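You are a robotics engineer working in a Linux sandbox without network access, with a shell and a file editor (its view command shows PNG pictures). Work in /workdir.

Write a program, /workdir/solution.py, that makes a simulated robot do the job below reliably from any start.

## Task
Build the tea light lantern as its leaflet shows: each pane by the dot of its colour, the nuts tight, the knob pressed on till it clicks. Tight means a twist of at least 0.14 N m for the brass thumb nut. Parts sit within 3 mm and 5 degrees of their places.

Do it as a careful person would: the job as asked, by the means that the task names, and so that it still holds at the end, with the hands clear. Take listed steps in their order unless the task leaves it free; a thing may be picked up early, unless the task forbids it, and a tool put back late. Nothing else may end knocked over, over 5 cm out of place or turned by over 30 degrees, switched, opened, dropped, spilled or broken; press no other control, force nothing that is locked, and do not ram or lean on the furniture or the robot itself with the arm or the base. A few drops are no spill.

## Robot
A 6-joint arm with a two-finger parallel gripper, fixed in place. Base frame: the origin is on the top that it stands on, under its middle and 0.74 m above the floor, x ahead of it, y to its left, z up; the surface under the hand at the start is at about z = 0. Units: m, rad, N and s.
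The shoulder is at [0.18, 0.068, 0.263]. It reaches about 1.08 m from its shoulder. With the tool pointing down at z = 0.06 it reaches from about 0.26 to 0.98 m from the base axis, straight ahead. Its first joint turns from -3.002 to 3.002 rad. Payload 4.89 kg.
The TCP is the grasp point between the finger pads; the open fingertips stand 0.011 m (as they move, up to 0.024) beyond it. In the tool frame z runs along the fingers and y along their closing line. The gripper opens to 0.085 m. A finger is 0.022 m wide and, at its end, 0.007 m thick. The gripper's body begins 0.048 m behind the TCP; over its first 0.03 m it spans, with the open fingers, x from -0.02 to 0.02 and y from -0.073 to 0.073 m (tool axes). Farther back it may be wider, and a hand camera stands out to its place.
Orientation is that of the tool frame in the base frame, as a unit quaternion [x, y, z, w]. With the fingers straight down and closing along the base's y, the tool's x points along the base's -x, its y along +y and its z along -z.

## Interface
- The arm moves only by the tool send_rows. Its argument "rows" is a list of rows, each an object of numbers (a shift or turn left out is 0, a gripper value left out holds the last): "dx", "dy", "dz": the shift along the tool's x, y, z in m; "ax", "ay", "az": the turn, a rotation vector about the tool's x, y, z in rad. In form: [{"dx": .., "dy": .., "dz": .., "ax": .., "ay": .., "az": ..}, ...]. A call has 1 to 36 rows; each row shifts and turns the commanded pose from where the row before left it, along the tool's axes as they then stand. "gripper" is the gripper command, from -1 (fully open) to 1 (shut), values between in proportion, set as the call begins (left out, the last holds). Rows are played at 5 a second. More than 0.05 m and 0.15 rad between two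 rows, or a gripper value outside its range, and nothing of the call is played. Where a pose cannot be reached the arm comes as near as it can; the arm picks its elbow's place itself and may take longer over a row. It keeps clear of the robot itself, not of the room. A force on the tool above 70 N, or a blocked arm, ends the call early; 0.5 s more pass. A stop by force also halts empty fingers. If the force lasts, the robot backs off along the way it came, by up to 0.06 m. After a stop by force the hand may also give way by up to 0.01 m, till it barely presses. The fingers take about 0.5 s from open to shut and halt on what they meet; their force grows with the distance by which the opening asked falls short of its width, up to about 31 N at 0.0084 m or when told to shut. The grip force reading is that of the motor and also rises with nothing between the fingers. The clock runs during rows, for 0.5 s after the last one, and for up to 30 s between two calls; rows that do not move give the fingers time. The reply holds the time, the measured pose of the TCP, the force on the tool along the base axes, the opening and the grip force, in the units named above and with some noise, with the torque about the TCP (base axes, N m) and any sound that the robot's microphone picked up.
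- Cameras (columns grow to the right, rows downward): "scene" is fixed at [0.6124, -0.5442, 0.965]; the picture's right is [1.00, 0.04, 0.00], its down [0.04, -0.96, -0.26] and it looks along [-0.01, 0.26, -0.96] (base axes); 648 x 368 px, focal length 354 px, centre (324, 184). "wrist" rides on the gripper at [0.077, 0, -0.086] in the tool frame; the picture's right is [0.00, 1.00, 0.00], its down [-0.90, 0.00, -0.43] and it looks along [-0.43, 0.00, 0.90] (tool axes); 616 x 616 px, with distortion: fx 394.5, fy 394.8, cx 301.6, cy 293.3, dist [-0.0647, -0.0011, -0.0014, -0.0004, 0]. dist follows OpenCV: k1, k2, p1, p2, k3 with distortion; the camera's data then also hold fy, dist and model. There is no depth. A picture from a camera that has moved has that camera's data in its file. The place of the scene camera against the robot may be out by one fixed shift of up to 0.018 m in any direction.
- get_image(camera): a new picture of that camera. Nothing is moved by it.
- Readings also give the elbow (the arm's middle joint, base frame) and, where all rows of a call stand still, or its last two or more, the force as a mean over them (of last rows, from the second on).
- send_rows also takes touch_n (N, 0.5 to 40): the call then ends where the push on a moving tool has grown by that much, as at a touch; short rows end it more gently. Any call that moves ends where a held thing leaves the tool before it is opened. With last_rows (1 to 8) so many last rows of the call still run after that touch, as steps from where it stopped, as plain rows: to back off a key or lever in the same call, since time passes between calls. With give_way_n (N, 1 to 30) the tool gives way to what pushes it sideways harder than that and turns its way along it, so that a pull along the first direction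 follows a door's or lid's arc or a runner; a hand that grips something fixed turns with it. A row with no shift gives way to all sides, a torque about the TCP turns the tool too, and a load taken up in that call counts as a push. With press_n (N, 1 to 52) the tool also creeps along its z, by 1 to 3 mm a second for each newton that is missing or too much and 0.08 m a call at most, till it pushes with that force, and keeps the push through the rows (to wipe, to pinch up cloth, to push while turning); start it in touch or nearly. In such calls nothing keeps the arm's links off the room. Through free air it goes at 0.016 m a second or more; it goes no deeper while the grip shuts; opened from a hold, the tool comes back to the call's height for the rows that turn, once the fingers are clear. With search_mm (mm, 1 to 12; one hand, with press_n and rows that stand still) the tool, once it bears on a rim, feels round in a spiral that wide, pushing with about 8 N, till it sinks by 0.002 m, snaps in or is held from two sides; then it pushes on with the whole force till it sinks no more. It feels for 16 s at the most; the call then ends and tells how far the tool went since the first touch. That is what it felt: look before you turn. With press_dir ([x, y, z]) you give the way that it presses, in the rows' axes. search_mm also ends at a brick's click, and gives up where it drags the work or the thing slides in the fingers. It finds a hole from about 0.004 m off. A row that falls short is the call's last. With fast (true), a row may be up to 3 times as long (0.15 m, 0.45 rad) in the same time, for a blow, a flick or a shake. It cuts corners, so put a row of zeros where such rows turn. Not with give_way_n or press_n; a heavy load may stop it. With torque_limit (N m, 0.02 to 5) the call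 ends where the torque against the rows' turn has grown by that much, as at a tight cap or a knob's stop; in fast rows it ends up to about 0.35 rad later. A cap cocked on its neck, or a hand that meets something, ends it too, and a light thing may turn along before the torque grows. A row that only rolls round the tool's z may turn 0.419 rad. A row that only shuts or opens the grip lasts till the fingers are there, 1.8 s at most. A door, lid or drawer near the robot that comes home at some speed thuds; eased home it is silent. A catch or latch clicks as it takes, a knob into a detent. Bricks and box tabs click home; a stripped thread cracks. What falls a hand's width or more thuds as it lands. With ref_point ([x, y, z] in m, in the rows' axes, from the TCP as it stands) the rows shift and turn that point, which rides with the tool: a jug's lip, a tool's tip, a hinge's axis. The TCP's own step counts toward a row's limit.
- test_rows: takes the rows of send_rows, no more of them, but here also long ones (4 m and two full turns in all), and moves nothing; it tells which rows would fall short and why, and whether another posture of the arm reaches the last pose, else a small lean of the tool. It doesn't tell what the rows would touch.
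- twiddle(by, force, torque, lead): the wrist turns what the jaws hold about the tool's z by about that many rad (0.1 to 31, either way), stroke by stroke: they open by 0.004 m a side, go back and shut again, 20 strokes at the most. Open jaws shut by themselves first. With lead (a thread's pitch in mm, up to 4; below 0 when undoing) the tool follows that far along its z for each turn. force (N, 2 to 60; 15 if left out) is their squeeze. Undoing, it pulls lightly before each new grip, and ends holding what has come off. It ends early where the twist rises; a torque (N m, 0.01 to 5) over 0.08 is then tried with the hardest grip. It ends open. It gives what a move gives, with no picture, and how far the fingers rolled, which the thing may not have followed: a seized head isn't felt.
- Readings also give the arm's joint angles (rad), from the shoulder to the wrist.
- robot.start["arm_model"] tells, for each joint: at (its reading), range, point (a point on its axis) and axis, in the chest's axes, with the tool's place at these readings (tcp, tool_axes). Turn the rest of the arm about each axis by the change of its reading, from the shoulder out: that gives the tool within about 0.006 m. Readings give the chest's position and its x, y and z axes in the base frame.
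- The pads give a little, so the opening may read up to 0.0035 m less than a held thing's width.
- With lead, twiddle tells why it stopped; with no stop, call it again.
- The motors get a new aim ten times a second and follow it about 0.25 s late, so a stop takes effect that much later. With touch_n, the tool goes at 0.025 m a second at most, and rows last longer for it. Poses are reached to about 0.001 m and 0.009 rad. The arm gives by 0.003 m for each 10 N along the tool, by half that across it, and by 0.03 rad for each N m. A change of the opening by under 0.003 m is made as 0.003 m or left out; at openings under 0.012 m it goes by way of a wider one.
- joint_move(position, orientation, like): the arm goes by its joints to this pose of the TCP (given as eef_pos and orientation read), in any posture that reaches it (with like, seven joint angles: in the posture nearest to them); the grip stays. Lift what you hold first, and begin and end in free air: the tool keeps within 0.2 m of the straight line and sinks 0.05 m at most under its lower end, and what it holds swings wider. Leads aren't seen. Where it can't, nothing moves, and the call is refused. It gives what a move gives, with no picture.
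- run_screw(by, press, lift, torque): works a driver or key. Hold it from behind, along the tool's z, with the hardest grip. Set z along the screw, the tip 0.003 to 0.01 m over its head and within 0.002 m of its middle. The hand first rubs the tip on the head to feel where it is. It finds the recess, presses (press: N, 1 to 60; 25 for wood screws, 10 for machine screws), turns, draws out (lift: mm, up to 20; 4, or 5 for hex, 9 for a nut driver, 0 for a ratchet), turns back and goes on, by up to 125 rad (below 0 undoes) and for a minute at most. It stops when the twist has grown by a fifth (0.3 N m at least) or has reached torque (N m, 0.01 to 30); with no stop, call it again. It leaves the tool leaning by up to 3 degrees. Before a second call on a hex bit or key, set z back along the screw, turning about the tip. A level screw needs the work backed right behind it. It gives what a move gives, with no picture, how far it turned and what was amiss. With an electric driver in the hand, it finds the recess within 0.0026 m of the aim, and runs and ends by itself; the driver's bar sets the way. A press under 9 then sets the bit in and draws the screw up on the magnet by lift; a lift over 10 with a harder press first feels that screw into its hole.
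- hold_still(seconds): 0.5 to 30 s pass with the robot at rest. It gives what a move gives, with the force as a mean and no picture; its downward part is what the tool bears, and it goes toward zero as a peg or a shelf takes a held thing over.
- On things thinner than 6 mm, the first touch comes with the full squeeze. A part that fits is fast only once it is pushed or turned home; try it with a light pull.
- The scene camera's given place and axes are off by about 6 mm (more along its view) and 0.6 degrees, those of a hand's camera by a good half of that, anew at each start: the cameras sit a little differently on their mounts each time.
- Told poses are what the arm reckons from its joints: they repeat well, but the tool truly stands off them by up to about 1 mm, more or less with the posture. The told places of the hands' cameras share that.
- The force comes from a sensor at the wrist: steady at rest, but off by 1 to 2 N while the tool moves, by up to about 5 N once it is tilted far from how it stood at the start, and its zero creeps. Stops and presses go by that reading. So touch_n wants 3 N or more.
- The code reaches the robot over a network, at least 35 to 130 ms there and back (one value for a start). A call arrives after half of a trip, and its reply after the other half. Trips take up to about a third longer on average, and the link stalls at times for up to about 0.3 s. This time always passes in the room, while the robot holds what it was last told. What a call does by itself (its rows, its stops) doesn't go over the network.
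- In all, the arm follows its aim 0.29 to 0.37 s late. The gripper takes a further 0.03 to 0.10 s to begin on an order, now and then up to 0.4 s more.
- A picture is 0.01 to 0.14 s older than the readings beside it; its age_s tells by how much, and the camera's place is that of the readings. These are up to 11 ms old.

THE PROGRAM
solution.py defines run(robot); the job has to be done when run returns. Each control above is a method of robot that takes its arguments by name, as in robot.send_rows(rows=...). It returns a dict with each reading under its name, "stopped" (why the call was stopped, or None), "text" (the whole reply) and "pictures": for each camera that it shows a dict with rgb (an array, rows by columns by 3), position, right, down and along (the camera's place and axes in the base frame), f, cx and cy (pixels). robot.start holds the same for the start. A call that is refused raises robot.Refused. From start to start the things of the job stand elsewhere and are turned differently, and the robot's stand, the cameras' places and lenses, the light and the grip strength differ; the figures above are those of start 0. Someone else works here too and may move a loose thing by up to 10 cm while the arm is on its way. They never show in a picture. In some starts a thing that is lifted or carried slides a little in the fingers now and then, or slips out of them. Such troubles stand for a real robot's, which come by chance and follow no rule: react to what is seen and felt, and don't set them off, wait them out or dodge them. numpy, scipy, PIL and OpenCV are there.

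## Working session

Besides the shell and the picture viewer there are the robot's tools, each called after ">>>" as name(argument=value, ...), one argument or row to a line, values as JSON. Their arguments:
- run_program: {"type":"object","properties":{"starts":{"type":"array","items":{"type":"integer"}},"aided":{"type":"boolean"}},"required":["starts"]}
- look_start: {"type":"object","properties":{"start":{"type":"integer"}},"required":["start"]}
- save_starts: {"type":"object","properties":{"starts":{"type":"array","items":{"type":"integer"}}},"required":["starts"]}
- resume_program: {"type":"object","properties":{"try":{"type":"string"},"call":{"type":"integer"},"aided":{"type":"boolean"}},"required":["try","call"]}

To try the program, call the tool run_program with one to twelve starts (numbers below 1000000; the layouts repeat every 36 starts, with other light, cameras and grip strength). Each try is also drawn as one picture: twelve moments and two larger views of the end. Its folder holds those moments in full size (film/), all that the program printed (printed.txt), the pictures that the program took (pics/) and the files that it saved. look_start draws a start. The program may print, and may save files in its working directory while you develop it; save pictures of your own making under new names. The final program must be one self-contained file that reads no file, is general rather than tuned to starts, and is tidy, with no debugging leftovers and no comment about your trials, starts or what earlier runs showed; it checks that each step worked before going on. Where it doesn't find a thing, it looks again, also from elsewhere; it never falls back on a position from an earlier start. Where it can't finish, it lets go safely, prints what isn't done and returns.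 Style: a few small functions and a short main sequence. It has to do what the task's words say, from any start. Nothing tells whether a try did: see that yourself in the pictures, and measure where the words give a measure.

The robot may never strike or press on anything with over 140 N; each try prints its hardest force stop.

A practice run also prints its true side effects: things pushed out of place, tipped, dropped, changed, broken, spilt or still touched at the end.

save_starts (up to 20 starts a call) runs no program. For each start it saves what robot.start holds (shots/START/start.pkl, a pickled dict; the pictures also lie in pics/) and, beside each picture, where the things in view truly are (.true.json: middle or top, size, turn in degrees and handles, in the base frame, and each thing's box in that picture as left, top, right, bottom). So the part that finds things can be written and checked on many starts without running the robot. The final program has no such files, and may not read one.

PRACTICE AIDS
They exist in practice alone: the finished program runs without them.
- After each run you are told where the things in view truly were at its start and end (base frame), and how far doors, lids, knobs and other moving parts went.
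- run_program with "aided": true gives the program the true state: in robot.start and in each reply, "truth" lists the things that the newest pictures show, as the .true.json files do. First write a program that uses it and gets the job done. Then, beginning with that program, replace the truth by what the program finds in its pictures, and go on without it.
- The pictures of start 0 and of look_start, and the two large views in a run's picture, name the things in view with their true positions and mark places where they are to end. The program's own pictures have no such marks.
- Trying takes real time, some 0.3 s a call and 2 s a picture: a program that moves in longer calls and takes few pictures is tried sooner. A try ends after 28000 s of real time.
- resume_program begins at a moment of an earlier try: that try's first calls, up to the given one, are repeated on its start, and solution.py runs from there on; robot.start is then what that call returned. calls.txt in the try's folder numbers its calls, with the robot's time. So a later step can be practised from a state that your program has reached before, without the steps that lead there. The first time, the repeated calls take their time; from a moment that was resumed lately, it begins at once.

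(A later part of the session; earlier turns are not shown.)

```bash
cd /workdir && cat src/f_work*
```

```text
# ---------------------------------------------------------------- choosing grasps and places

FRAME_WALL = 45.8
EDGE_GRIP_DROP = 44  # fingers on a pane's side edges have to stay above the rods; the grooves guide it from there
SPIRAL = [(0, 0), (0, 1.1), (0, -1.1), (1.2, 0), (-1.2, 0), *circle(2.1, count=8)]


def clearance(points, things):
    """How near the points come to any of the things."""
    gaps = [30.0]
    for thing in things:
        near = norm(points[:, :2] - thing.pose[:2, 3], axis=1) < thing.shape.radius + 30
        gaps.extend(thing.distance(points[near]))
    return min(gaps)


def doubt(points, views):
    """Grows with the points behind which no picture has shown the bare table; those near the table count most."""
    points = points[points[:, 2] < 250][::3]
    unseen = colour_share(views, "table", points)[0] == 0
    return 4 * np.average(unseen, weights=np.where(points[:, 2] < 120, 3, 1)) + np.log1p(unseen @ (points[:, 2] < 40))


def strain(tool):
    """Grows as a pose nears the end of the arm's range or the robot's own body."""
    first, roll, spare = posture(tool)
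    wrist = norm((tool[:2, 3] - WRIST_TO_TCP * tool[:2, 2]) - (FIRST_AXIS, 0))
    return abs(roll) / 8 + max(0, 295 - wrist) / 4 + max(0, -1.88 - first) * 40 + max(0, 10 - spare) / 5


def grasp_at(shape, x, y, lean):
    """The tool pose that grips a shape at a spot, with a lean."""
    width, tips, corners = shape.grip
    return pointing((x, y, max(tips, corners + 11 * abs(np.sin(lean)))), 0, lean) @ flat(z=-fingertip(width))


def grasps(thing):
    """Tool poses that would hold a thing, with the opening on the way in; a lean, a narrow or an off-centre one costs."""
    shape = thing.shape
    yaws = np.arange(0, 2 * PI, PI if shape.period == PI else PI / 2 if shape.period else PI / 12)
    yaws += PI / 2 * (shape is POST_BY_ENDS)
    places = {FRAME: [(0, FRAME_WALL), (0, -FRAME_WALL)], LYING_POST: [(x, 0) for x in range(-30, 31, 15)],
              **{pane: [(18, 0)] for pane in FLAT_PANES}}
    tight = 18 if shape in PANES else 9
    for lean, yaw, (x, y), (spare, shift) in itertools.product(
            np.arange(-60, 61, 6) * DEG, yaws, places.get(shape, [(0, 0)]), {(18, 0), (tight, 0), (tight, 5), (tight, -5)}):
        x += shift - np.clip(lean * 25, -14, 14) * (shape in PANES) + 3.5 * np.sign(lean) * (shape.tilt == 180)
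        tool = thing.pose @ flat(yaw=yaw) @ grasp_at(shape, x, y, lean)
        yield 12 * abs(lean) + (18 - spare) / 4 + abs(shift) / 2, (tool, shape.grip[0] + spare)


def placings(bench, shape, hold, seat):
    """The turns in which a thing held like this can be set on its seat; the best comes first."""
    if shape is NUT and (tilt_of(hold) < PI - 3 * DEG or abs(hold[0, 3]) > 2.5):
        return []
    if shape is not shape.part:
        seat = raised(seat, EDGE_GRIP_DROP) @ inv(shape.rest)
    found = []
    first = 0 if shape.period else -yaw_of(inv(hold))
    for yaw in first + np.arange(0, 2 * PI, shape.period or PI / 4):
        tool = bench.lantern.pose @ seat @ flat(yaw=yaw) @ inv(hold)
        if reachable(tool) and reachable(raised(tool, 140 - seat[2, 3])):
            room = clearance(hand_points(tool, shape.grip[0] + 8), [bench.lantern])
            if room > 1.2:
                found.append((max(0, 5 - room) + strain(tool), yaw))
    return [seat @ flat(yaw=yaw) for _, yaw in sorted(found)]


@functools.cache
def tipped_back(shape, degrees):
    return Tipped(shape.part, shape.tilt - degrees, shape.waist, shape.grip[0])


def overturns(shape, hold):
    """A fallen thing's shape and hold after turns about the pads that bring it to its next rest; the greatest first."""
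    yaws = (0, PI) if shape in FLAT_PANES else (0,) if shape.period else yaw_of(inv(hold)) + np.array((0, PI))
    for degrees, yaw in itertools.product((0,) if shape in FLAT_PANES else (0, 5, 10, 15), yaws):
        after = tipped_back(shape, min(shape.tilt, 90) - (degrees // 3 if shape.part is POST else degrees))
        new_hold = hold @ flat(yaw=yaw) @ shape.rest @ inv(after.rest)
        palm = apply(inv(new_hold), HAND_BODY)
        tips = apply(inv(new_hold), np.vstack(fingers(round(shape.grip[0]))))
        if palm[:, 2].min() > 4 and tips[:, 2].min() > -1.5 and tilt_of(new_hold) > PI - 66 * DEG:
            yield after, new_hold


def sequel(bench, shape, hold, seat):
    """What it costs later on to hold a thing like this."""
    if not shape.tilt:
        return 0 if seat is None or placings(bench, shape, hold, seat) else 6
    for after, new_hold in overturns(shape, hold):
        return 8 * (PI - tilt_of(new_hold)) ** 2 + (after.tilt % 90) / 4
    return 20


def sight_line(bench, tool, thing):
    """Points on the way from the camera to a thing."""
    return np.linspace((tool @ bench.seat)[:3, 3], thing.middle(), 16)


def blocked_before(bench, tool):
    """How often the fingers have met something in about this pose."""
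    return sum(norm((tool - bump)[:3, 3]) < 30 and abs(tool[:3, 1] @ bump[:3, 1]) > 0.9 for bump in bench.bumps)


def plan_grasp(bench, thing, seat):
    """The best grasp that the arm can get to, its opening, and the way to the pose from which to look first."""
    def judge(tool, opening):
        if not (reachable(tool) and reachable(raised(tool, bench.lantern.shape.top() + HEADROOM))):
            return None
        points = hand_points(tool, opening)
        if clearance(points, others) < 1 or points[:, 2].min() < 0.5:
            return None
        room = min(clearance(points, others), clearance(apply(tool, HAND_BODY), others) - 6)
        hidden = sum(max(0, 10 - clearance(sight_line(bench, raised(tool, z), thing), others)) for z in (0, 80))
        return (doubt(points, bench.overview) + np.interp(room, (-5, 1, 12), (45, 2.5, 0))
                + hidden / 8 * (thing.shape not in PANES)
                + strain(tool) + 5 * blocked_before(bench, tool) + sequel(bench, thing.shape, inv(tool) @ thing.pose, seat))

    others = bench.things(but=thing)
    for tool, opening in itertools.islice(best_first(list(grasps(thing)), judge), 60):
        way = bench.route(raised(tool, 80))
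        if way and bench.arm.can_pass(*way, tool):
            note("grasp", thing.shape.name, thing.shape.tilt, tool[:3, 3], "posture", np.array(posture(tool)), "lean", (PI - tilt_of(tool)) / DEG, "way", len(way), "opening", opening, "hold x", (inv(tool) @ thing.pose)[0, 3])  # dev
            return tool, opening, way
    if thing.shape is LYING_POST:
        thing.shape = POST_BY_ENDS
        return plan_grasp(bench, thing, seat)
    raise Trouble(f"the {thing.shape.name} is out of reach")


def free_places(bench):
    """Poses on the bare table at which the held thing can be put down and taken up again; the best comes first."""
    def judge(place):
        cost = 0
        for tool in (place @ inv(bench.hold), place @ grasp_at(shape, 0, 0, -min(shape.tilt, 90) * DEG / 2)):
            points = hand_points(tool, shape.grip[0] + 18)
            room = clearance(points, others)
            if room < 5 or points[:, 2].min() < -5 or not reachable(tool) or not reachable(raised(tool, 140)):
                return None
            cost += 2 * doubt(points, bench.overview) + (30 - room) / 10 + strain(tool)
        return cost

    shape, others, options = bench.held.shape, bench.things(but=bench.held), []
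    middle = bearing(bench.lantern.pose[:2, 3])
    turns = np.arange(0, 2 * PI, PI / 4) if shape.tilt or tilt_of(bench.hold) < PI - 0.3 else (0,)
    for distance, yaw in itertools.product(range(370, 800, 30), middle + np.arange(-0.84, 0.85, 0.06)):
        spot = heading(yaw) * distance
        rings = np.array([circle(radius, *spot[:2], 16) for radius in (8, shape.radius, shape.radius + 20, shape.radius + 55)])
        rings = np.dstack([rings, np.zeros((4, 16))])
        bare = colour_share(bench.overview, "table", rings)[0] > 0.25
        if (bare[:3].all() and clearance(rings[:3].reshape(-1, 3) + UP * 5, others) > 10
                and norm(spot - bench.lantern.pose[:3, 3]) > 165):
            cost = norm(spot - bench.arm.pose[:3, 3]) / 300 + 4 * (1 - bare[3].mean())
            options += [(cost, (flat(*spot, yaw + turn + PI - yaw_of(inv(bench.hold))),)) for turn in turns]
    return [place for place, in itertools.islice(best_first(options, judge), 12)]


# ---------------------------------------------------------------- handling

def approach(bench, thing, seat):
    """Goes over a loose thing and measures it from there; gives the tool pose for the grasp and the opening."""
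    tool, opening, way = plan_grasp(bench, thing, seat)
    shape, planned = thing.shape, thing.pose
    if not bench.move(*way, gripper=-1.0):
        raise Trouble(f"the way to the {shape.name} was blocked")
    views = []
    for aside in (45, -45) if shape in PANES else (0,):
        if aside:
            bench.move(way[-1] @ flat(y=aside, z=-20))
        views.append(bench.look())
    if not bench.recognise(views, thing, 8):
        raise Trouble(f"the {shape.name} has gone from its place")
    if abs(yaw_of(inv(planned) @ thing.pose)) > 0.3:
        return approach(bench, thing, seat)
    return thing.pose @ inv(planned) @ tool, opening


def straddle(bench, tool):
    """Gets the fingers round a flat pane, which is hardly narrower than they open; tells whether that worked.

    One finger comes down beside the pane and nudges it along while the other is let down.
    """
    def canted(degrees, aside, height):
        return hinge @ pose((0, aside, height), (-degrees * DEG, 0, 0)) @ inv(hinge) @ tool

    corner = min(apply(tool, [(x, FULL_GAP / 2, fingertip(FULL_GAP)) for x in (-11, 11)]), key=lambda point: point[2])
    hinge = flat(*corner, bearing(tool[:3, 1]) - PI / 2)
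    bench.move(canted(4, 3, 4), step=4, touch_n=6)
    bench.move(canted(4, 3, -5), step=0.7, touch_n=3)
    level = (bench.arm.pose - canted(4, 3, 0))[2, 3] + 0.9
    note("  straddle", level, bench.arm.reply["ft_force"])  # dev
    bench.move(canted(4, 3, level), canted(4, -1, level), step=2)
    arrived = bench.move(canted(0, -3.5, level), step=0.5, touch_n=8)
    note("  straddled", arrived, (inv(hinge) @ bench.arm.pose @ inv(tool) @ hinge)[:3, 3], bench.arm.reply["ft_force"])  # dev
    return level < 1.5 and arrived


def pick(bench, thing, seat):
    """Takes a loose thing, after a last look with the fingers round it, and lifts it."""
    tool, opening = approach(bench, thing, seat)
    arm, shape = bench.arm, thing.shape
    width, tips, _ = shape.grip
    arm.grip(opening)
    bench.move(raised(tool, 80))
    arrived = bench.move(raised(tool, shape.height - tips + 8), step=5, touch_n=6)
    arm.settle()
    if not (arrived and (straddle(bench, tool) if shape in FLAT_PANES else bench.move(tool, step=4, touch_n=6))):
        bench.bumps.append(tool)
        raise Trouble(f"the fingers met something beside the {shape.name}")
    if shape.part not in PANES:
        arm.settle()
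        before = thing.pose
        if not bench.recognise([bench.look()], thing, 5) or norm((thing.pose - before)[:3, 3]) > 3:
            raise Trouble(f"the {shape.name} has gone from its place")
    if shape in PANES:
        arm.settle()
    arm.grip(width - (4 if shape is TEA_LIGHT else 10 if shape in FLAT_PANES else 5))
    note("  closed", width, arm.asked, arm.gap, arm.reply["grasp_force"])  # dev
    if arm.empty() or arm.gap > width + (1.2 if shape is NUT else 2.5):
        arm.grip(opening)
        bench.forget(thing)
        raise Trouble(f"the fingers did not close on the {shape.name} as they should")
    take_hold(bench, thing)
    bench.move(raised(arm.aim, 25), step=8)


def take_hold(bench, thing):
    """Measures how the fingers have closed on a thing."""
    view, shape = bench.look(), thing.shape
    place = view.tool @ squared(shape, inv(view.tool) @ thing.pose)
    if shape in FLAT_PANES:
        place, _ = locate([view], shape, thing.pose, bench.things(but=thing), 8)
        place = nearest_turn(place, flat(yaw=bearing((view.tool - place)[:2, 3])), PI) @ shape.rest
        shape = thing.shape = tipped_back(shape, 90)
        place = place @ inv(shape.rest)
    elif shape not in PANES:
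        along_pads = flat(*place[:3, 3], bearing(view.tool[:3, 1]) + PI / 2)
        place = refine([view], shape, place, (2, 0, 0, 0, 0, 0), bench.things(but=thing), along_pads)
    note("  hold moved", view.tool[:3, :3].T @ (place - thing.pose)[:3, 3], turn_of(inv(thing.pose) @ place) / DEG, match([view], shape, place, 0)[1])  # dev
    bench.held, bench.hold, bench.origin = thing, inv(view.tool) @ place, place
    bench.imprint = Imprint(view, shape, place)


def squared(shape, hold):
    """A hold as the shut pads enforce it: midway between them, with its faces flat on them."""
    closing = np.round(hold[1, :3]) if shape.period else unit(hold[1, :3] * (1, 1, 0))
    pads = flat(z=12)
    hold = pads @ pose(turn=swing(hold[:3, :3] @ closing, np.array([0, 1.0, 0]))) @ inv(pads) @ hold
    hold[1, 3] = np.sign(hold[1, 3]) * FRAME_WALL * (shape is FRAME)
    return hold


def check_hold(bench, view):
    """Notices where the held thing has slid in the fingers."""
    hold, score = follow(view, bench.imprint, bench.hold)
    slide = view.tool[:3, :3] @ (hold - bench.hold)[:3, 3]
    note("  hold", (hold - bench.hold)[:3, 3], turn_of(hold @ inv(bench.hold)) / DEG, score, "gap", bench.arm.gap)  # dev
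    show(view, bench.held.shape, view.tool @ hold)  # dev
    if score > GOOD_FIT and (norm(slide[:2]) > 1.3 or abs(slide[2]) > 2):
        note("  SLID")  # dev
        bench.hold = hold
    bench.held.pose = view.tool @ bench.hold


def line_up(bench, goal):
    """Brings the held thing's foot exactly to a pose."""
    arm = bench.arm
    bench.move(goal @ inv(bench.hold), step=15)
    for _ in range(5):
        miss = (goal - arm.pose @ bench.hold)[:3, 3]
        if abs(miss[:2]).max() < 0.58:
            break
        bench.move(pose(np.round(miss) * (1, 1, 0)) @ arm.aim)
    note("  miss", miss, _)  # dev


def foot_height(bench):
    return (bench.arm.pose @ bench.hold)[2, 3] - bench.lantern.pose[2, 3]


def lower(bench, height, step, force):
    """Lowers the held thing's foot to a height; tells whether it got there without touching."""
    depth = foot_height(bench) - height
    arrived = depth < 0.5 or bench.move(raised(bench.arm.aim, -depth), step=step, touch_n=force)
    note("  lower", height, arrived, "foot", (inv(bench.lantern.pose) @ bench.arm.pose @ bench.hold)[:3, 3], np.array(bench.arm.reply["ft_force"]))  # dev
    return arrived


def sink(bench, entry, floor):
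    """Feels the held thing in past an entry and down onto a floor; tells whether it rests there.

    A pane may have slid down in the fingers unseen, so it may come to rest early.
    """
    early = 26 if bench.held.shape in PANES else 2.3
    if lower(bench, max(entry - 4, floor + 1), 1, 4) and lower(bench, floor + 6, 3.5, 6):
        lower(bench, floor - 6, 1, 6)
    if floor + 1.5 < foot_height(bench) < max(entry - 3, floor + 4):
        lower(bench, floor - 6, 1, 10)
    return foot_height(bench) - floor < early


def sight(bench):
    view = bench.look()
    if bench.held.shape not in PANES:
        check_hold(bench, view)
    bench.locate_lantern(view)


def insert(bench, seat, entry):
    """Sets the held thing on its seat, feeling round in a spiral where it catches on the rim."""
    shape = bench.held.shape
    over = raised(seat, entry + 5 - seat[2, 3])
    high = raised(seat, bench.lantern.shape.top() + HEADROOM - seat[2, 3])
    if not bench.travel(bench.lantern.pose @ high @ inv(bench.hold)):
        raise Trouble("the way to the lantern was blocked")
    sight(bench)
    bench.move(bench.lantern.pose @ high @ inv(bench.hold))
    if shape in PANES:
        line_up(bench, bench.lantern.pose @ raised(over, 25))
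    if not bench.move(bench.lantern.pose @ raised(over, 3) @ inv(bench.hold), step=4, touch_n=5):
        raise Trouble(f"the {shape.name} met something over the lantern")
    for attempt, offset in enumerate(SPIRAL[:5] if shape in PANES else SPIRAL):
        if attempt % 3 == 0:
            sight(bench)
        line_up(bench, bench.lantern.pose @ over @ flat(*offset))
        if sink(bench, entry, seat[2, 3]):
            return
        stuck_inside = shape in PANES and foot_height(bench) < entry - 20
        bench.move(raised(bench.arm.aim, entry + 5 - foot_height(bench)), step=8)
        if stuck_inside:
            break
    raise Trouble(f"the {shape.name} would not go into its place")


def release(bench):
    """Opens the fingers a little and draws them up, clear of the thing."""
    thing, bench.held = bench.held, None
    thing.pose = bench.arm.pose @ bench.hold
    bench.arm.grip(thing.shape.grip[0] + 8)
    bench.move(raised(bench.arm.aim, 10), raised(bench.arm.aim, 70))
    bench.arm.grip(FULL_GAP)


def touch_down(bench, places):
    """Lowers the held thing onto the first of the places that the arm can get to, and gives that place."""
    for place in places:
        way = bench.route(raised(place, 90) @ inv(bench.hold))
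        if way and bench.arm.can_pass(*way, place @ inv(bench.hold)):
            note("touch down", bench.held.shape.name, bench.held.shape.tilt, place[:3, 3], "lean", 180 - tilt_of(bench.hold) / DEG)  # dev
            if bench.move(*way) and lower(bench, place[2, 3] + 30, 5, 6):
                line_up(bench, raised(place, 30))
                if lower(bench, place[2, 3] + 6, 3, 5):
                    lower(bench, place[2, 3] - 12, 1, 5)
                return place
    raise Trouble(f"there is no place to put the {bench.held.shape.name} down")


def set_down(bench):
    """Puts the held thing on the bare table, or a pane back into its rack."""
    thing = bench.held
    place = touch_down(bench, [bench.origin] if thing.shape in PANES else free_places(bench) + [bench.origin])
    release(bench)
    thing.pose = flat(*thing.pose[:2, 3], place[2, 3], yaw_of(place))


def stand_up(bench):
    """Turns the held, fallen thing towards upright as far as the hand can, puts it down and sees how it comes to rest."""
    thing = bench.held
    for shape, hold in [*overturns(thing.shape, bench.hold), (thing.shape, bench.hold)]:
        thing.shape, bench.hold = shape, hold
        if places := free_places(bench):
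            break
    touch_down(bench, places)
    release(bench)
    bench.forget(thing)
    bench.inspect(thing.middle(), apply(thing.pose, (-100, 0, 0)))
    if bench.lacking(thing.shape.part):
        bench.review(thing.middle())


def square_up(bench):
    """Stands the held pane on the table between loose fingers and grips it anew, straight from above."""
    arm, shape = bench.arm, bench.held.shape
    place = flat(*touch_down(bench, free_places(bench))[:3, 3], bearing(arm.aim[:3, 1]) - PI / 2)
    thing, bench.held = bench.held, None
    arm.grip(12)
    bench.move(place @ grasp_at(shape, 0, 0, 0), step=4, turn_step=0.06)
    arm.settle()
    arm.grip(0)
    view = bench.look()
    place = view.tool @ squared(shape, inv(view.tool) @ place)
    place = max((place @ flat(x) for x in np.arange(-14, 14, 0.5)), key=lambda trial: match([view], PANE_CORNER, trial, 0)[1])
    place = refine([view], PANE_CORNER, place, (1, 0, 0, 0, 0, 0))
    note("  squared up", (inv(view.tool) @ place)[:3, 3], match([view], PANE_CORNER, place, 0)[1], len(view.edges(PANE_CORNER, place)[0]))  # dev
    bench.held, bench.hold = thing, inv(view.tool) @ place
    bench.move(raised(arm.aim, 30), step=8)


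def lay_flat(bench):
    """Lays a pane that is held by its side edges on the table again."""
    thing = bench.held
    lying = FLAT_PANES[PANES.index(thing.shape.part)]
    thing.shape, bench.hold = lying, bench.hold @ thing.shape.rest @ inv(lying.rest)
    set_down(bench)


def regrip(bench):
    shape = bench.held.shape
    if shape.part in PANES:
        (square_up if shape in PANES else lay_flat)(bench)
    else:
        (set_down if shape is shape.part else stand_up)(bench)


def feel_top(bench, seat):
    """Feels with the shut fingers whether the pane on a seat is all the way down."""
    arm = bench.arm
    top = bench.lantern.pose @ raised(seat, PANES[0].height)
    tools = sorted((top @ flat(yaw=yaw) @ pointing((0, 3.5, fingertip(0)), 0) for yaw in (0, PI)),
                   key=lambda tool: norm(turn_of(inv(arm.aim) @ tool)))
    arm.grip(0)
    tool = next((tool for tool in tools if bench.travel(raised(tool, 45))), None)
    if tool is None:
        raise Trouble("the top of the pane is out of reach")
    if bench.move(raised(tool, 5), step=4, touch_n=10):
        bench.move(raised(tool, -6), step=1, touch_n=4)
    height = (arm.pose - tool)[2, 3]
    note("  top", height)  # dev
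    bench.move(raised(tool, 60))
    arm.grip(FULL_GAP)
    return abs(height) < 3


def press_home(bench, seat):
    """Presses on the knob with the shut fingers, harder each time; tells whether it clicked."""
    arm = bench.arm
    top = bench.lantern.pose @ raised(seat, KNOB.height + fingertip(0))
    tool = min((pointing(top[:3, 3], yaw_of(top) + yaw) for yaw in (0, PI)), key=strain)
    arm.grip(0)
    if not bench.travel(raised(tool, 12)):
        raise Trouble("the way to the knob was blocked")
    arm.settle()
    bench.move(raised(tool, -5), step=1.5, touch_n=4)
    for force in (12, 22, 32, 42, 50):
        if "snap" not in arm.sounds:
            arm.act(bench.robot.send_rows(rows=[{"dz": 0.0}] * 8, press_n=force))
            note("  press", force, arm.pose[2, 3] - tool[2, 3], arm.reply["ft_force"], arm.sounds)  # dev
    bench.move(raised(arm.aim, 70))
    arm.grip(FULL_GAP)
    return "snap" in arm.sounds


def screw_down(bench):
    """Turns the held nut down its rod until it is tight."""
    rolled = 0
    for _ in range(6):
        reply = bench.arm.act(bench.robot.twiddle(by=DEV_BY, force=15, torque=0.2, lead=1))
        rolled += reply["fingers rolled"]
        note("  twiddle", rolled, foot_height(bench), reply["stopped"], bench.arm.sounds)  # dev
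        if DEV_BY < 20: return True  # dev
        if reply["stopped"] and "torque asked" in reply["stopped"]:
            return foot_height(bench) < FRAME_TOP + 2.5
    return False
```

```bash
cd /workdir && cat src/g_main* devhooks.py sm.sh x_drop4.py; ls
```

```text
# ---------------------------------------------------------------- the job

ATTEMPTS = 7


def leaflet(dots):
    """The steps in their order: the part, its seat on the base and the height at which it begins to go in."""
    return [(COASTER, flat(z=17), 20), (HOLDER, flat(z=25.5), 30), (TEA_LIGHT, flat(z=27.5), 39),
            *[(POST, flat(x, y, 17, k * PI / 2), ROD_TOP) for k, (x, y) in enumerate(CORNERS)],
            *[(pane, flat(yaw=dots[pane.colour] * PI / 2) @ flat(ROD, 0, 20.5, PI / 2), 95) for pane in PANES],
            (FRAME, flat(z=95), ROD_TOP),
            *[(NUT, flat(*CORNERS[k], 111), ROD_TOP) for k in (0, 2, 1, 3)],
            (COWL, flat(z=98), 105), (KNOB, flat(z=141.5), 148)]


def get_bearings(bench):
    """Finds the base, starting where the scene camera looks, and then the loose parts."""
    scene = camera_pose(bench.robot.start["pictures"]["scene"])
    guess = bearing(scene[:3, 3] - scene[:3, 2] * scene[2, 3] / scene[2, 2])
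    for attempts_left in (2, 1, 0):
        bench.lantern.pose = bench.find_base(guess)
        try:
            bench.study_base()
            break
        except Trouble:
            if not attempts_left:
                raise
    bench.take_stock()


def make_room(bench):
    """Moves the small parts away that the hand could hardly get at once the lantern has grown beside them."""
    finished = Thing(Lantern(), bench.lantern.pose)
    for shape, seat, _ in leaflet(bench.dots):
        finished.shape.add(shape, seat)
    for thing in [thing for thing in bench.loose if thing.shape in (NUT, COWL, KNOB)]:
        if not any(reachable(tool) and clearance(hand_points(tool, opening), [finished]) > 8
                   for cost, (tool, opening) in grasps(thing) if cost < 0.1):
            note("hemmed in", thing.shape.name, thing.pose[:2, 3])  # dev
            pick(bench, thing, None)
            set_down(bench)


def take(bench, part, seat):
    """Gets a part into the fingers so that it can be set on its seat; gives the seat in the turn that suits."""
    for _ in range(6):
        if not bench.held:
            pick(bench, bench.find(part, seat), seat)
        for turned_seat in placings(bench, bench.held.shape, bench.hold, seat) if not bench.held.shape.tilt else []:
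            if bench.route(bench.lantern.pose @ turned_seat @ inv(bench.hold)):
                return turned_seat
        regrip(bench)
    raise Trouble(f"no grasp of the {part.name} suits its place")


def fit_part(bench, shape, seat, entry):
    """One step of the leaflet."""
    turned_seat = take(bench, shape, seat)
    note("  seat", turned_seat[:3, 3], yaw_of(turned_seat) / DEG)  # dev
    thing = bench.held
    bench.arm.sounds = ""
    insert(bench, turned_seat, entry)
    done = True
    if shape is NUT:
        done, seat = screw_down(bench), raised(seat, FRAME_TOP - seat[2, 3])
    release(bench)
    bench.forget(thing)
    if shape in PANES:
        done = feel_top(bench, seat)
    if shape is KNOB:
        done = press_home(bench, turned_seat)
    view = bench.look()
    place, score = match([view], shape, bench.lantern.pose @ seat, 2, others=bench.things())
    note("  left", done, (inv(bench.lantern.pose @ seat) @ place)[:3, 3], score, has_colour([view], shape, place))  # dev
    show(view, shape, place)  # dev
    if score < POOR_FIT and not has_colour([view], shape, place):
        raise Trouble(f"the {shape.name} did not stay in its place")
    if not done:
        bench.faults.append(f"the {shape.name} is not home")
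    bench.lantern.shape.add(shape, seat)


def recover(bench):
    """Makes a fresh start: a held thing is gripped anew; else the place of the trouble is looked at again."""
    if bench.held:
        regrip(bench)
    else:
        point = bench.arm.pose[:3, 3]
        bench.move(raised(bench.arm.aim, 70))
        bench.arm.grip(FULL_GAP)
        bench.review(point)


def carry_out(bench, action, *arguments):
    """Does something, with several fresh starts after trouble."""
    for attempt in range(ATTEMPTS):
        try:
            if attempt:
                recover(bench)
            return action(bench, *arguments)
        except Trouble as trouble:
            note("TROUBLE", trouble)  # dev
            dev_trouble(bench, trouble)  # dev
            if attempt == ATTEMPTS - 1:
                raise


def withdraw(bench):
    """Puts down what is still held and takes the hand clear."""
    with contextlib.suppress(Trouble):
        if bench.held:
            set_down(bench)
    bench.arm.move(raised(bench.arm.aim, max(30, 260 - bench.arm.aim[2, 3])))


def run(robot):
    bench = Bench(robot)
    dev_begin(bench)  # dev
    try:
        if not bench.dots:  # dev
            get_bearings(bench)
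        if not bench.lantern.shape.parts:  # dev
            with contextlib.suppress(Trouble):
                carry_out(bench, make_room)
        checkpoint(bench)  # dev
        for step in leaflet(bench.dots)[len(bench.lantern.shape.parts):DEV_STOP]:
            carry_out(bench, fit_part, *step)
            checkpoint(bench)  # dev
    except (Trouble, robot.Refused) as trouble:
        bench.faults.append(f"{trouble}, so the lantern has only {len(bench.lantern.shape.parts)} of its parts")
    withdraw(bench)
    print("Not done: " + "; ".join(bench.faults) + "." if bench.faults else "The lantern is built.")


import pickle as _pk, time as _time, os as _os, glob as _glob
DEV_MOST=14; DEV_BY=4; DEV_STOP=99; DEV_RESUME=None
_log=[None]; _t0=_time.time(); _shown=[]; _bench=[None]; _count=[0]; _truth={}
def note(*a):
    if _log[0] is None: _log[0]=open('log.txt','w')
    def f(x):
        if isinstance(x,np.ndarray): return '['+' '.join('%.2f'%v if abs(v)<10 else '%.1f'%v for v in x.ravel())+']'
        if isinstance(x,(float,np.floating)): return '%.2f'%x
        if isinstance(x,(tuple,list)): return '('+' '.join(f(y) for y in x)+')'
        return str(x)[:110]
    t=_bench[0].arm.reply['t'] if _bench[0] else 0
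    print('%4.0f'%t,*map(f,a),file=_log[0],flush=True)
def snap(bench,v,reply):
    _bench[0]=bench; _count[0]+=1; v.number=_count[0]; tr=reply.get('truth')
    v.meta=dict(tool=v.tool,seat=bench.seat,gap=bench.arm.gap,wood=bench.wood,held=bench.held and bench.held.shape.name,hold=bench.hold,t=bench.arm.reply['t'],
        things=[(_key(t.shape),t.pose) for t in bench.loose+list(bench.racks.values())],lantern=bench.lantern.pose,parts=[(t.shape.name,t.pose) for t in bench.lantern.shape.parts],truth=tr)
    _pk.dump(v.meta,open('view%03d.pkl'%_count[0],'wb'))
    if tr and bench.held:
        c=[t for t in (tr['things'] if isinstance(tr,dict) else tr) if bench.held.shape.name in t['name'] and (bench.held.shape is not TEA_LIGHT or 'white' in t['name'])]
        if c and norm(np.array([t['centre'] for t in c])*1000-bench.held.middle(),axis=1).min()<40:
            m=apply(v.tool@bench.hold,UP*(14 if bench.held.shape is TEA_LIGHT else bench.held.shape.height/2)); t=min(c,key=lambda t:norm(np.array(t['centre'])*1000-m))
            note('    v%d truth-est (tool axes)'%v.number,v.tool[:3,:3].T@(np.array(t['centre'])*1000-m),'tilt',t['tilt'])
def show(view,shape,place,others=()):
    p=view.project(apply(place,view.edges(shape,place,others)[0])); q=view.project(apply(place,shape.edges[:,:3]))
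    c=(q.min(0)+q.max(0))/2; h=int(min(308,max(q.max(0)-q.min(0))/2+25)); lo=np.clip(c-h,0,616-2*h).astype(int); z=300/(2*h)
    im=cv2.resize(view.rgb[lo[1]:lo[1]+2*h,lo[0]:lo[0]+2*h,::-1],(300,300),interpolation=cv2.INTER_CUBIC if z>1 else cv2.INTER_AREA)
    for r in (p-lo+.5)*z-.5: cv2.circle(im,tuple(np.round(r*16).astype(int).tolist()),10,(255,255,0),-1,cv2.LINE_AA,4)
    cv2.putText(im,'%s v%d t%.0f'%(shape.name,view.number,_bench[0].arm.reply['t']),(3,14),0,.45,(0,255,0),1)
    _shown.append(1); cv2.imwrite('show%03d.jpg'%len(_shown),im)
_SH={s.name:s for s in [BASE,*KIT,RACK]}
def _key(s): return s.name if s.part is s else (s.name,s.tilt,s.waist,s.grip[0])
def _shape(k): return _SH[k] if isinstance(k,str) else ([s for s in FALLEN if _key(s)==k] or [Tipped(_SH[k[0]],*k[1:])])[0]
def checkpoint(bench):
    bench.robot.hold_still(seconds=0.5); n=len(bench.lantern.shape.parts)
    d=dict(seat=bench.seat,told_seat=bench.told_seat,wood=bench.wood,dots=bench.dots,base=bench.lantern.pose,aim=bench.arm.aim,pose=bench.arm.pose,t=bench.arm.reply['t'],
        racks=[(k.name,t.pose) for k,t in bench.racks.items()],loose=[(_key(t.shape),t.pose) for t in bench.loose],built=[(t.shape.name,t.pose) for t in bench.lantern.shape.parts],
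        overview=[getattr(v,'source',(None,v.number)) for v in bench.overview])
    _pk.dump(d,open('cp_%02d.pkl'%n,'wb')); note('CHECKPOINT',n,'real',_time.time()-_t0,'cpu',_time.process_time(),'MB',__import__('resource').getrusage(0).ru_maxrss//1000)
def dev_begin(b):
    _bench[0]=b; t=b.robot.start['t']
    if t<1: return
    best=[(abs(d['t']+.6-t)+norm(d['pose'][:3,3]-b.arm.pose[:3,3]),f,d) for f in _glob.glob(DEV_RESUME or '/workdir/runs/*/cp_[0-9][0-9].pkl') for d in [_pk.load(open(f,'rb'))]]
    e,path,d=min(best,key=lambda x:x[0]); note('RESUME',path,e); here=_os.path.dirname(path)
    b.arm.aim=d['aim'] if e<3 else b.arm.aim; b.seat,b.told_seat,b.wood,b.dots=d['seat'],d['told_seat'],d['wood'],d['dots']; b.lantern.pose=d['base']
    b.racks={_SH[n]:Thing(RACK,p) for n,p in d.get('racks',[])}
    for n,p in d['loose']: b.put(Thing(_shape(n),p),p)
    for n,p in d['built']: b.lantern.shape.add(_SH[n],p)
    for src,k in d['overview']:
        v=load_views(src or here,[k])[0]; v.source=(src or here,k); b.overview.append(v.table_only())
    b.map=open_table(b.overview,b.things())
def dev_trouble(b,trouble):
    _count.append(1)
    if len(_count)>DEV_MOST or str(trouble).startswith('no ') and str(trouble).endswith('found'): raise SystemExit('dev stop: %s'%trouble)
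    if 'slipped' in str(trouble): note(b.arm.reply['text'].replace('\n',' | ')[-89:])
def load_views(d,which=None):
    import json
    fs=[f for f in sorted(_glob.glob(d+'/pics/*_wrist.png'),key=lambda f:int(f.split('/')[-1].split('_')[0]))]; ps=sorted(_glob.glob(d+'/view*.pkl')); fs=fs[len(fs)-len(ps):]; out=[]
    last=_pk.load(open(ps[-1],'rb'))
    for k,(f,p) in enumerate(zip(fs,ps),1):
        if which is not None and k not in which: continue
        P=json.load(open(f[:-4]+'.json')); P['rgb']=cv2.imread(f)[:,:,::-1].copy(); m=_pk.load(open(p,'rb'))
        v=View(P,m['tool'],last['seat'],m['gap'],last['wood']); v.number=k; v.meta=m; v.things=[Thing(_shape(n),q) for n,q in m['things']]
        if 'lantern' in m:
            v.lantern=Thing(Lantern(),m['lantern'])
            for n,q in m['parts']: v.lantern.shape.add(_SH[n],q)
        out.append(v)
    return out
_SH['junk']=Shape('junk','none',[turned((20,0),(20,30))])
#!/bin/bash
for d in runs/$1_start*; do echo "== ${d#*_start}: $(grep -c hemmed $d/log.txt)h $(grep -c squared $d/log.txt)q $(grep -c SLID $d/log.txt)s | $(grep -E "TROUBLE|SLIP|left False" $d/log.txt | grep -v 'slipped out' | sed 's/TROUBLE the //; s/ from its place//; s/\] .*/]/' | cut -c1-60 | head -${2:-8} | tr -s ' ' | tr '\n' ';')"; done


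def dev_drop(bench, rng):
    """Lets go at a random point of the way to the seat, like a slip."""
    thing = bench.held
    goal = bench.lantern.pose @ raised(bench.dev_seat, bench.lantern.shape.top() + HEADROOM - bench.dev_seat[2, 3]) @ inv(bench.hold)
    way = bench.route(goal)
    poses = [p for a, b in zip(way, way[1:]) for p in between(a, b, 10, 0.04)]
    k = int(rng.uniform(DEV_FROM, 1.0) * len(poses))
    bench.move(way[0], *poses[:k:4], poses[k])
    note("drop at", (bench.arm.pose @ bench.hold)[:3, 3], (inv(bench.lantern.pose) @ bench.arm.pose @ bench.hold)[:3, 3])
    bench.held = None
    bench.forget(thing)
    bench.arm.grip(thing.shape.grip[0] + 10)
    bench.robot.hold_still(seconds=1)


_take = take
_dropped = []
_carry_out = carry_out


def take(bench, part, seat):
    turned_seat = _take(bench, part, seat)
    key = (part.name, seat[0, 3], seat[1, 3])
    rng = np.random.default_rng(int(abs(bench.lantern.pose[0, 3]) * 10) + len(_dropped))
    if key not in _dropped:
        _dropped.append(key)
        if rng.uniform() < DEV_SHARE.get(part.name.split()[-1], 0):
            bench.dev_seat = turned_seat
            dev_drop(bench, rng)
            raise Trouble("DROPPED " + part.name)
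    return turned_seat
__pycache__
build.sh
cal0.py
cols.pkl
dev.py
devhooks.py
dims.py
drops.py
e1.py
e10.py
e11.py
e12.py
e13.py
e14.py
e15.py
e16.py
e17.py
e18.py
e19.py
e2.py
e20.py
e21.py
e22.py
e3.py
e4.py
e5.py
e6.py
e7.py
e8.py
e9.py
ed.py
geo.py
lib0.py
lint.py
mont.py
mounts.pkl
old
pics
runs
shots
shows.py
slips.py
sm.sh
solution.py
src
start0
t1.py
t2.py
tab.py
tr.py
v
vis0.py
vw.py
x_drop.py
x_drop2.py
x_drop3.py
x_drop4.py
```

```bash
cd /workdir && ./sm.sh 030 20; cat dev.py e17.py e20.py e21.py | head -150; ls runs/030_start19
```

```text
== 13: 2h 0q 0s |  133 TROUBLE DROPPED coaster; 203 fingers met something beside the holder; 229 TROUBLE DROPPED holder; 265 holder has gone; 284 holder has gone; 349 TROUBLE DROPPED tea light;
== 17: 1h 0q 0s |  67 SLIP nut at [-27.5 -29.4 141.0]; 117 TROUBLE DROPPED coaster; 193 TROUBLE DROPPED holder; 274 TROUBLE DROPPED tea light;
== 19: 1h 0q 1s |  102 TROUBLE DROPPED coaster; 187 TROUBLE DROPPED holder; 300 holder would not go into its place; 408 holder would not go into its place; 510 holder would not go into its place; 617 holder would not go into its place; 719 holder would not go into its place; 820 holder would not go into its place;
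== 24: 0h 0q 0s |  69 TROUBLE DROPPED coaster; 149 TROUBLE DROPPED holder; 237 TROUBLE DROPPED tea light; 285 tea light has gone; 307 tea light has gone; 329 tea light has gone; 354 fingers did not close on the tea light as they should; 400 tea light has gone; 424 tea light has gone;
== 27: 1h 0q 1s |  109 TROUBLE DROPPED coaster; 198 TROUBLE DROPPED holder; 308 holder would not go into its place; 386 TROUBLE DROPPED tea light;
== 3: 3h 0q 0s |  99 SLIP nut at [-59.9 -89.7 140.3]; 182 TROUBLE DROPPED coaster; 259 TROUBLE DROPPED holder; 297 fingers did not close on the holder as they should; 374 TROUBLE DROPPED tea light; 418 tea light has gone; 439 tea light has gone; 460 tea light has gone; 485 fingers did not close on the tea light as they should; 527 tea light has gone; 548 tea light has gone;
== 31: 0h 0q 0s |  72 TROUBLE DROPPED coaster; 151 TROUBLE DROPPED holder; 230 TROUBLE DROPPED tea light; 275 fingers met something beside the tea light; 296 fingers met something beside the tea light; 322 tea light has gone; 351 fingers did not close on the tea light as they should; 399 tea light has gone; 423 tea light has gone;
== 9: 2h 0q 0s |  150 TROUBLE DROPPED coaster; 260 TROUBLE DROPPED holder; 384 TROUBLE DROPPED tea light; 473 fingers did not close on the tea light as they should; 572 fingers did not close on the tea light as they should; 602 tea light has gone; 624 tea light has gone; 649 fingers did not close on the tea light as they should; 680 fingers did not close on the tea light as they should;
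"""offline helpers"""
import glob,json,pickle,time,os,sys
_src=''.join(open(f).read() for f in sorted(glob.glob('/workdir/src/*.py')))
exec(compile(_src+open('/workdir/devhooks.py').read(),'sol','exec'))
np.set_printoptions(precision=2,suppress=True,linewidth=200)
CAM=np.eye(4); CAM[:3,:3]=np.c_[(0,1,0),(-0.9026,0,-0.4305),(-0.4305,0,0.9026)]; CAM[:3,3]=(76,0.8,-86.9)
def pic(f):
    P=json.load(open(f[:-4]+'.json')); P['rgb']=cv2.imread(f)[:,:,::-1].copy(); return P
def mkview(P,gap=85,mount=np.eye(4),wood=WOOD):
    return View(P,camera_pose(P)@inv(CAM),CAM@mount,gap,wood)
def truth(k):
    out={}
    for c in ('scene','wrist'):
        for t in json.load(open(f'/workdir/shots/{k%36}/pics/000_{c}.true.json'))['things']:
            out[(t['name'],tuple(t['centre']))]=t
    res=[]
    for t in out.values():
        n=t['name']; S=[s for s in [BASE,COASTER,HOLDER,TEA_LIGHT,POST,FRAME,NUT,COWL,KNOB]+PANES if s.name in n]
        if not S: continue
        res.append(Thing(S[0],flat(t['centre'][0]*1000,t['centre'][1]*1000,t['foot_top_z'][0]*1000,t['yaw']*DEG)))
    return res
def overlay(v,things,z=2,box=None,others=True,size=None):
    pts=[v.project(apply(t.pose,v.edges(t.shape,t.pose,[o for o in things if o is not t] if others else [])[0])) for t in things]
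    p=np.vstack(pts) if pts else np.zeros((0,2))
    lo,hi=(np.array([0,0]),np.array([616,616]))
    if box is not None:
        q=v.project(apply(box.pose,box.shape.edges[:,:3])); c=(q.min(0)+q.max(0))/2; h=int(min(308,max(q.max(0)-q.min(0))/2+12))
        lo=np.clip(c-h,0,616-2*h).astype(int); hi=lo+2*h
    if size: z=size/(hi[0]-lo[0])
    im=v.rgb[:,:,::-1].copy()
    cs,_=cv2.findContours(v.open,cv2.RETR_LIST,cv2.CHAIN_APPROX_NONE); cv2.drawContours(im,cs,-1,(0,0,255),1)
    s=int(round((hi[0]-lo[0])*z)); im=cv2.resize(im[lo[1]:hi[1],lo[0]:hi[0]],(s,s),interpolation=cv2.INTER_CUBIC if z>1 else cv2.INTER_AREA)
    for q in (p-lo+.5)*z-.5: cv2.circle(im,tuple(np.round(q*16).astype(int).tolist()),14,(255,255,0),-1,cv2.LINE_AA,4)
    return im
def sheet(ims,cols,out='/workdir/v/a.png'):
    ims=list(ims)
    while len(ims)%cols: ims.append(ims[0]*0)
    cv2.imwrite(out,np.vstack([np.hstack(ims[i:i+cols]) for i in range(0,len(ims),cols)]))
STARTS=[2,4,7,9,13,14,15,17,19,32,33]
def wrists(k): return [pic(f) for f in sorted(glob.glob(f'/workdir/runs/009_start{k}/pics/*wrist.png'))[-12:]]
from dev import *
import dev
dev.note=lambda *a:None
def at(d,t):
    ps=sorted(glob.glob(d+'/view*.pkl'))
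    return min(range(len(ps)),key=lambda i:abs(pickle.load(open(ps[i],'rb'))['t']-t))+1
if __name__=='__main__':
  ims=[]
  for d,t,p in (('runs/024_start11',1384,(410,-491)),('runs/024_start5',1300,(43,-668))):
    n=at(d,t); vs=load_views(d,[n-2,n-1,n])
    print([ (x['centre'],x['tilt'],x['foot_top_z']) for x in (lambda tr: tr['things'] if isinstance(tr,dict) else tr)(vs[-1].meta['truth']) if 'nut' in x['name'] and x['centre'][2]<0.05])
    best=[]
    for sh in [NUT]+[Tipped(NUT,a,12,22) for a in (70,80,90,100)]:
        pl,sc=search(vs,sh,flat(*p),12); best.append((sc,sh,pl)); print(sh.tilt,pl[:3,3],yaw_of(pl)/DEG,sc)
    sc,sh,pl=max(best[1:],key=lambda b:b[0])
    for v in vs: ims.append(overlay(v,[Thing(sh,pl)],box=Thing(sh,pl),size=400))
  sheet(ims,3)
from e17 import *
def tr(v):
    t=v.meta['truth']; return t['things'] if isinstance(t,dict) else t
def lastviews(d,point,n=1,back=14):
    N=len(glob.glob(d+'/view*.pkl')); vs=load_views(d,range(N-back,N+1)); return facing(vs,np.array(point,float),n)
def hsl(v,pts):
    t=np.median(sample(v.tones,v.project(pts)),0); return np.round([np.degrees(np.arctan2(t[2],t[1])),np.hypot(t[1],t[2]),t[0]],2)
if __name__=='__main__':
  ims=[]
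  for k,p in ((6,(372,-362,2)),(10,(339,-385,2)),(12,(366,-148,2)),(16,(341,-312,2)),(21,(356,-261,5)),(1,(539,8,25))):
    vs=lastviews(f'runs/028_start{k}',p,3)
    print(k,[hsl(v,np.array(p)+np.c_[circle(20 if k!=21 else 45),np.zeros(48)]) for v in vs])
    ims.append(overlay(vs[0],[],size=450))
  sheet(ims,3)
from e20 import *
def state(path):
    d=pickle.load(open(path,'rb')); b=Bench.__new__(Bench); b.loose=[]; b.map=None; b.lantern=Thing(Lantern(),d['base'])
    b.racks={dev._SH[n]:Thing(RACK,p) for n,p in d['racks']}
    for n,p in d['loose']: b.put(Thing(dev._shape(n),p),p)
    for n,p in d['built']: b.lantern.shape.add(dev._SH[n],p)
    return b
ims=[]
for run,t,sh,name in (('029_start23',335,TEA_LIGHT,'white'),('029_start14',208,HOLDER,'holder'),('029_start10',660,PANES[0],'red'),('029_start20',680,PANES[2],'green')):
    d='runs/'+run; n=at(d,t); vs=load_views(d,range(n-2,n+1)); b=state(sorted(glob.glob(d+'/cp_*'))[-1]); b.loose=[x for x in b.loose if x.shape is not sh]
    x=[x for x in tr(vs[-1]) if name in x['name']][0]; pt=np.array(x['centre'])*1000
    vs=facing(load_views(d,range(n-2,n+8)),pt,3)
    print([s.name for s in b.missing()],b.levels(),[np.round(s) for s in itertools.islice(spots(vs,sh,pt,60,20),3)])
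    c=b.candidates(vs,b.missing(),(6,12,*b.levels()),pt,60); print(run,pt,x['tilt'],x['yaw'],[(round(s,2),t.shape.tilt,t.pose[:3,3]) for s,t in c[:4]])
    if not c: continue
    sh=c[0][1].shape; t0=time.time(); p,s=locate_aslant(vs,sh,c[0][1].pose,b.things())
    print('  ',s,Thing(sh,p).middle(),tilt_of(p)/DEG,yaw_of(p)/DEG,time.time()-t0)
    for v in vs: ims.append(overlay(v,[Thing(sh,p)],box=Thing(sh,p),size=300))
sheet(ims,6)
calls.txt
cp_00.pkl
cp_01.pkl
film
film.png
log.txt
pics
printed.txt
show001.jpg
show002.jpg
show003.jpg
show004.jpg
show005.jpg
show006.jpg
show007.jpg
show008.jpg
show009.jpg
show010.jpg
show011.jpg
show012.jpg
show013.jpg
show014.jpg
show015.jpg
show016.jpg
show017.jpg
show018.jpg
show019.jpg
show020.jpg
show021.jpg
show022.jpg
show023.jpg
show024.jpg
show025.jpg
show026.jpg
show027.jpg
show028.jpg
show029.jpg
show030.jpg
show031.jpg
show032.jpg
show033.jpg
show034.jpg
show035.jpg
show036.jpg
show037.jpg
show038.jpg
show039.jpg
show040.jpg
show041.jpg
show042.jpg
show043.jpg
show044.jpg
show045.jpg
show046.jpg
show047.jpg
show048.jpg
show049.jpg
show050.jpg
show051.jpg
show052.jpg
show053.jpg
show054.jpg
show055.jpg
show056.jpg
show057.jpg
show058.jpg
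show059.jpg
show060.jpg
show061.jpg
show062.jpg
solution.py
view001.pkl
view002.pkl
view003.pkl
view004.pkl
view005.pkl
view006.pkl
view007.pkl
view008.pkl
view009.pkl
view010.pkl
view011.pkl
view012.pkl
view013.pkl
view014.pkl
view015.pkl
view016.pkl
view017.pkl
view018.pkl
view019.pkl
view020.pkl
view021.pkl
view022.pkl
view023.pkl
view024.pkl
view025.pkl
view026.pkl
view027.pkl
view028.pkl
view029.pkl
view030.pkl
view031.pkl
view032.pkl
view033.pkl
view034.pkl
view035.pkl
view036.pkl
view037.pkl
view038.pkl
view039.pkl
view040.pkl
view041.pkl
view042.pkl
view043.pkl
view044.pkl
view045.pkl
view046.pkl
view047.pkl
view048.pkl
view049.pkl
view050.pkl
view051.pkl
view052.pkl
view053.pkl
view054.pkl
view055.pkl
view056.pkl
view057.pkl
view058.pkl
view059.pkl
view060.pkl
view061.pkl
view062.pkl
view063.pkl
view064.pkl
view065.pkl
view066.pkl
view067.pkl
view068.pkl
view069.pkl
view070.pkl
view071.pkl
view072.pkl
view073.pkl
view074.pkl
view075.pkl
view076.pkl
view077.pkl
view078.pkl
view079.pkl
view080.pkl
view081.pkl
view082.pkl
view083.pkl
view084.pkl
view085.pkl
view086.pkl
view087.pkl
view088.pkl
view089.pkl
view090.pkl
view091.pkl
```

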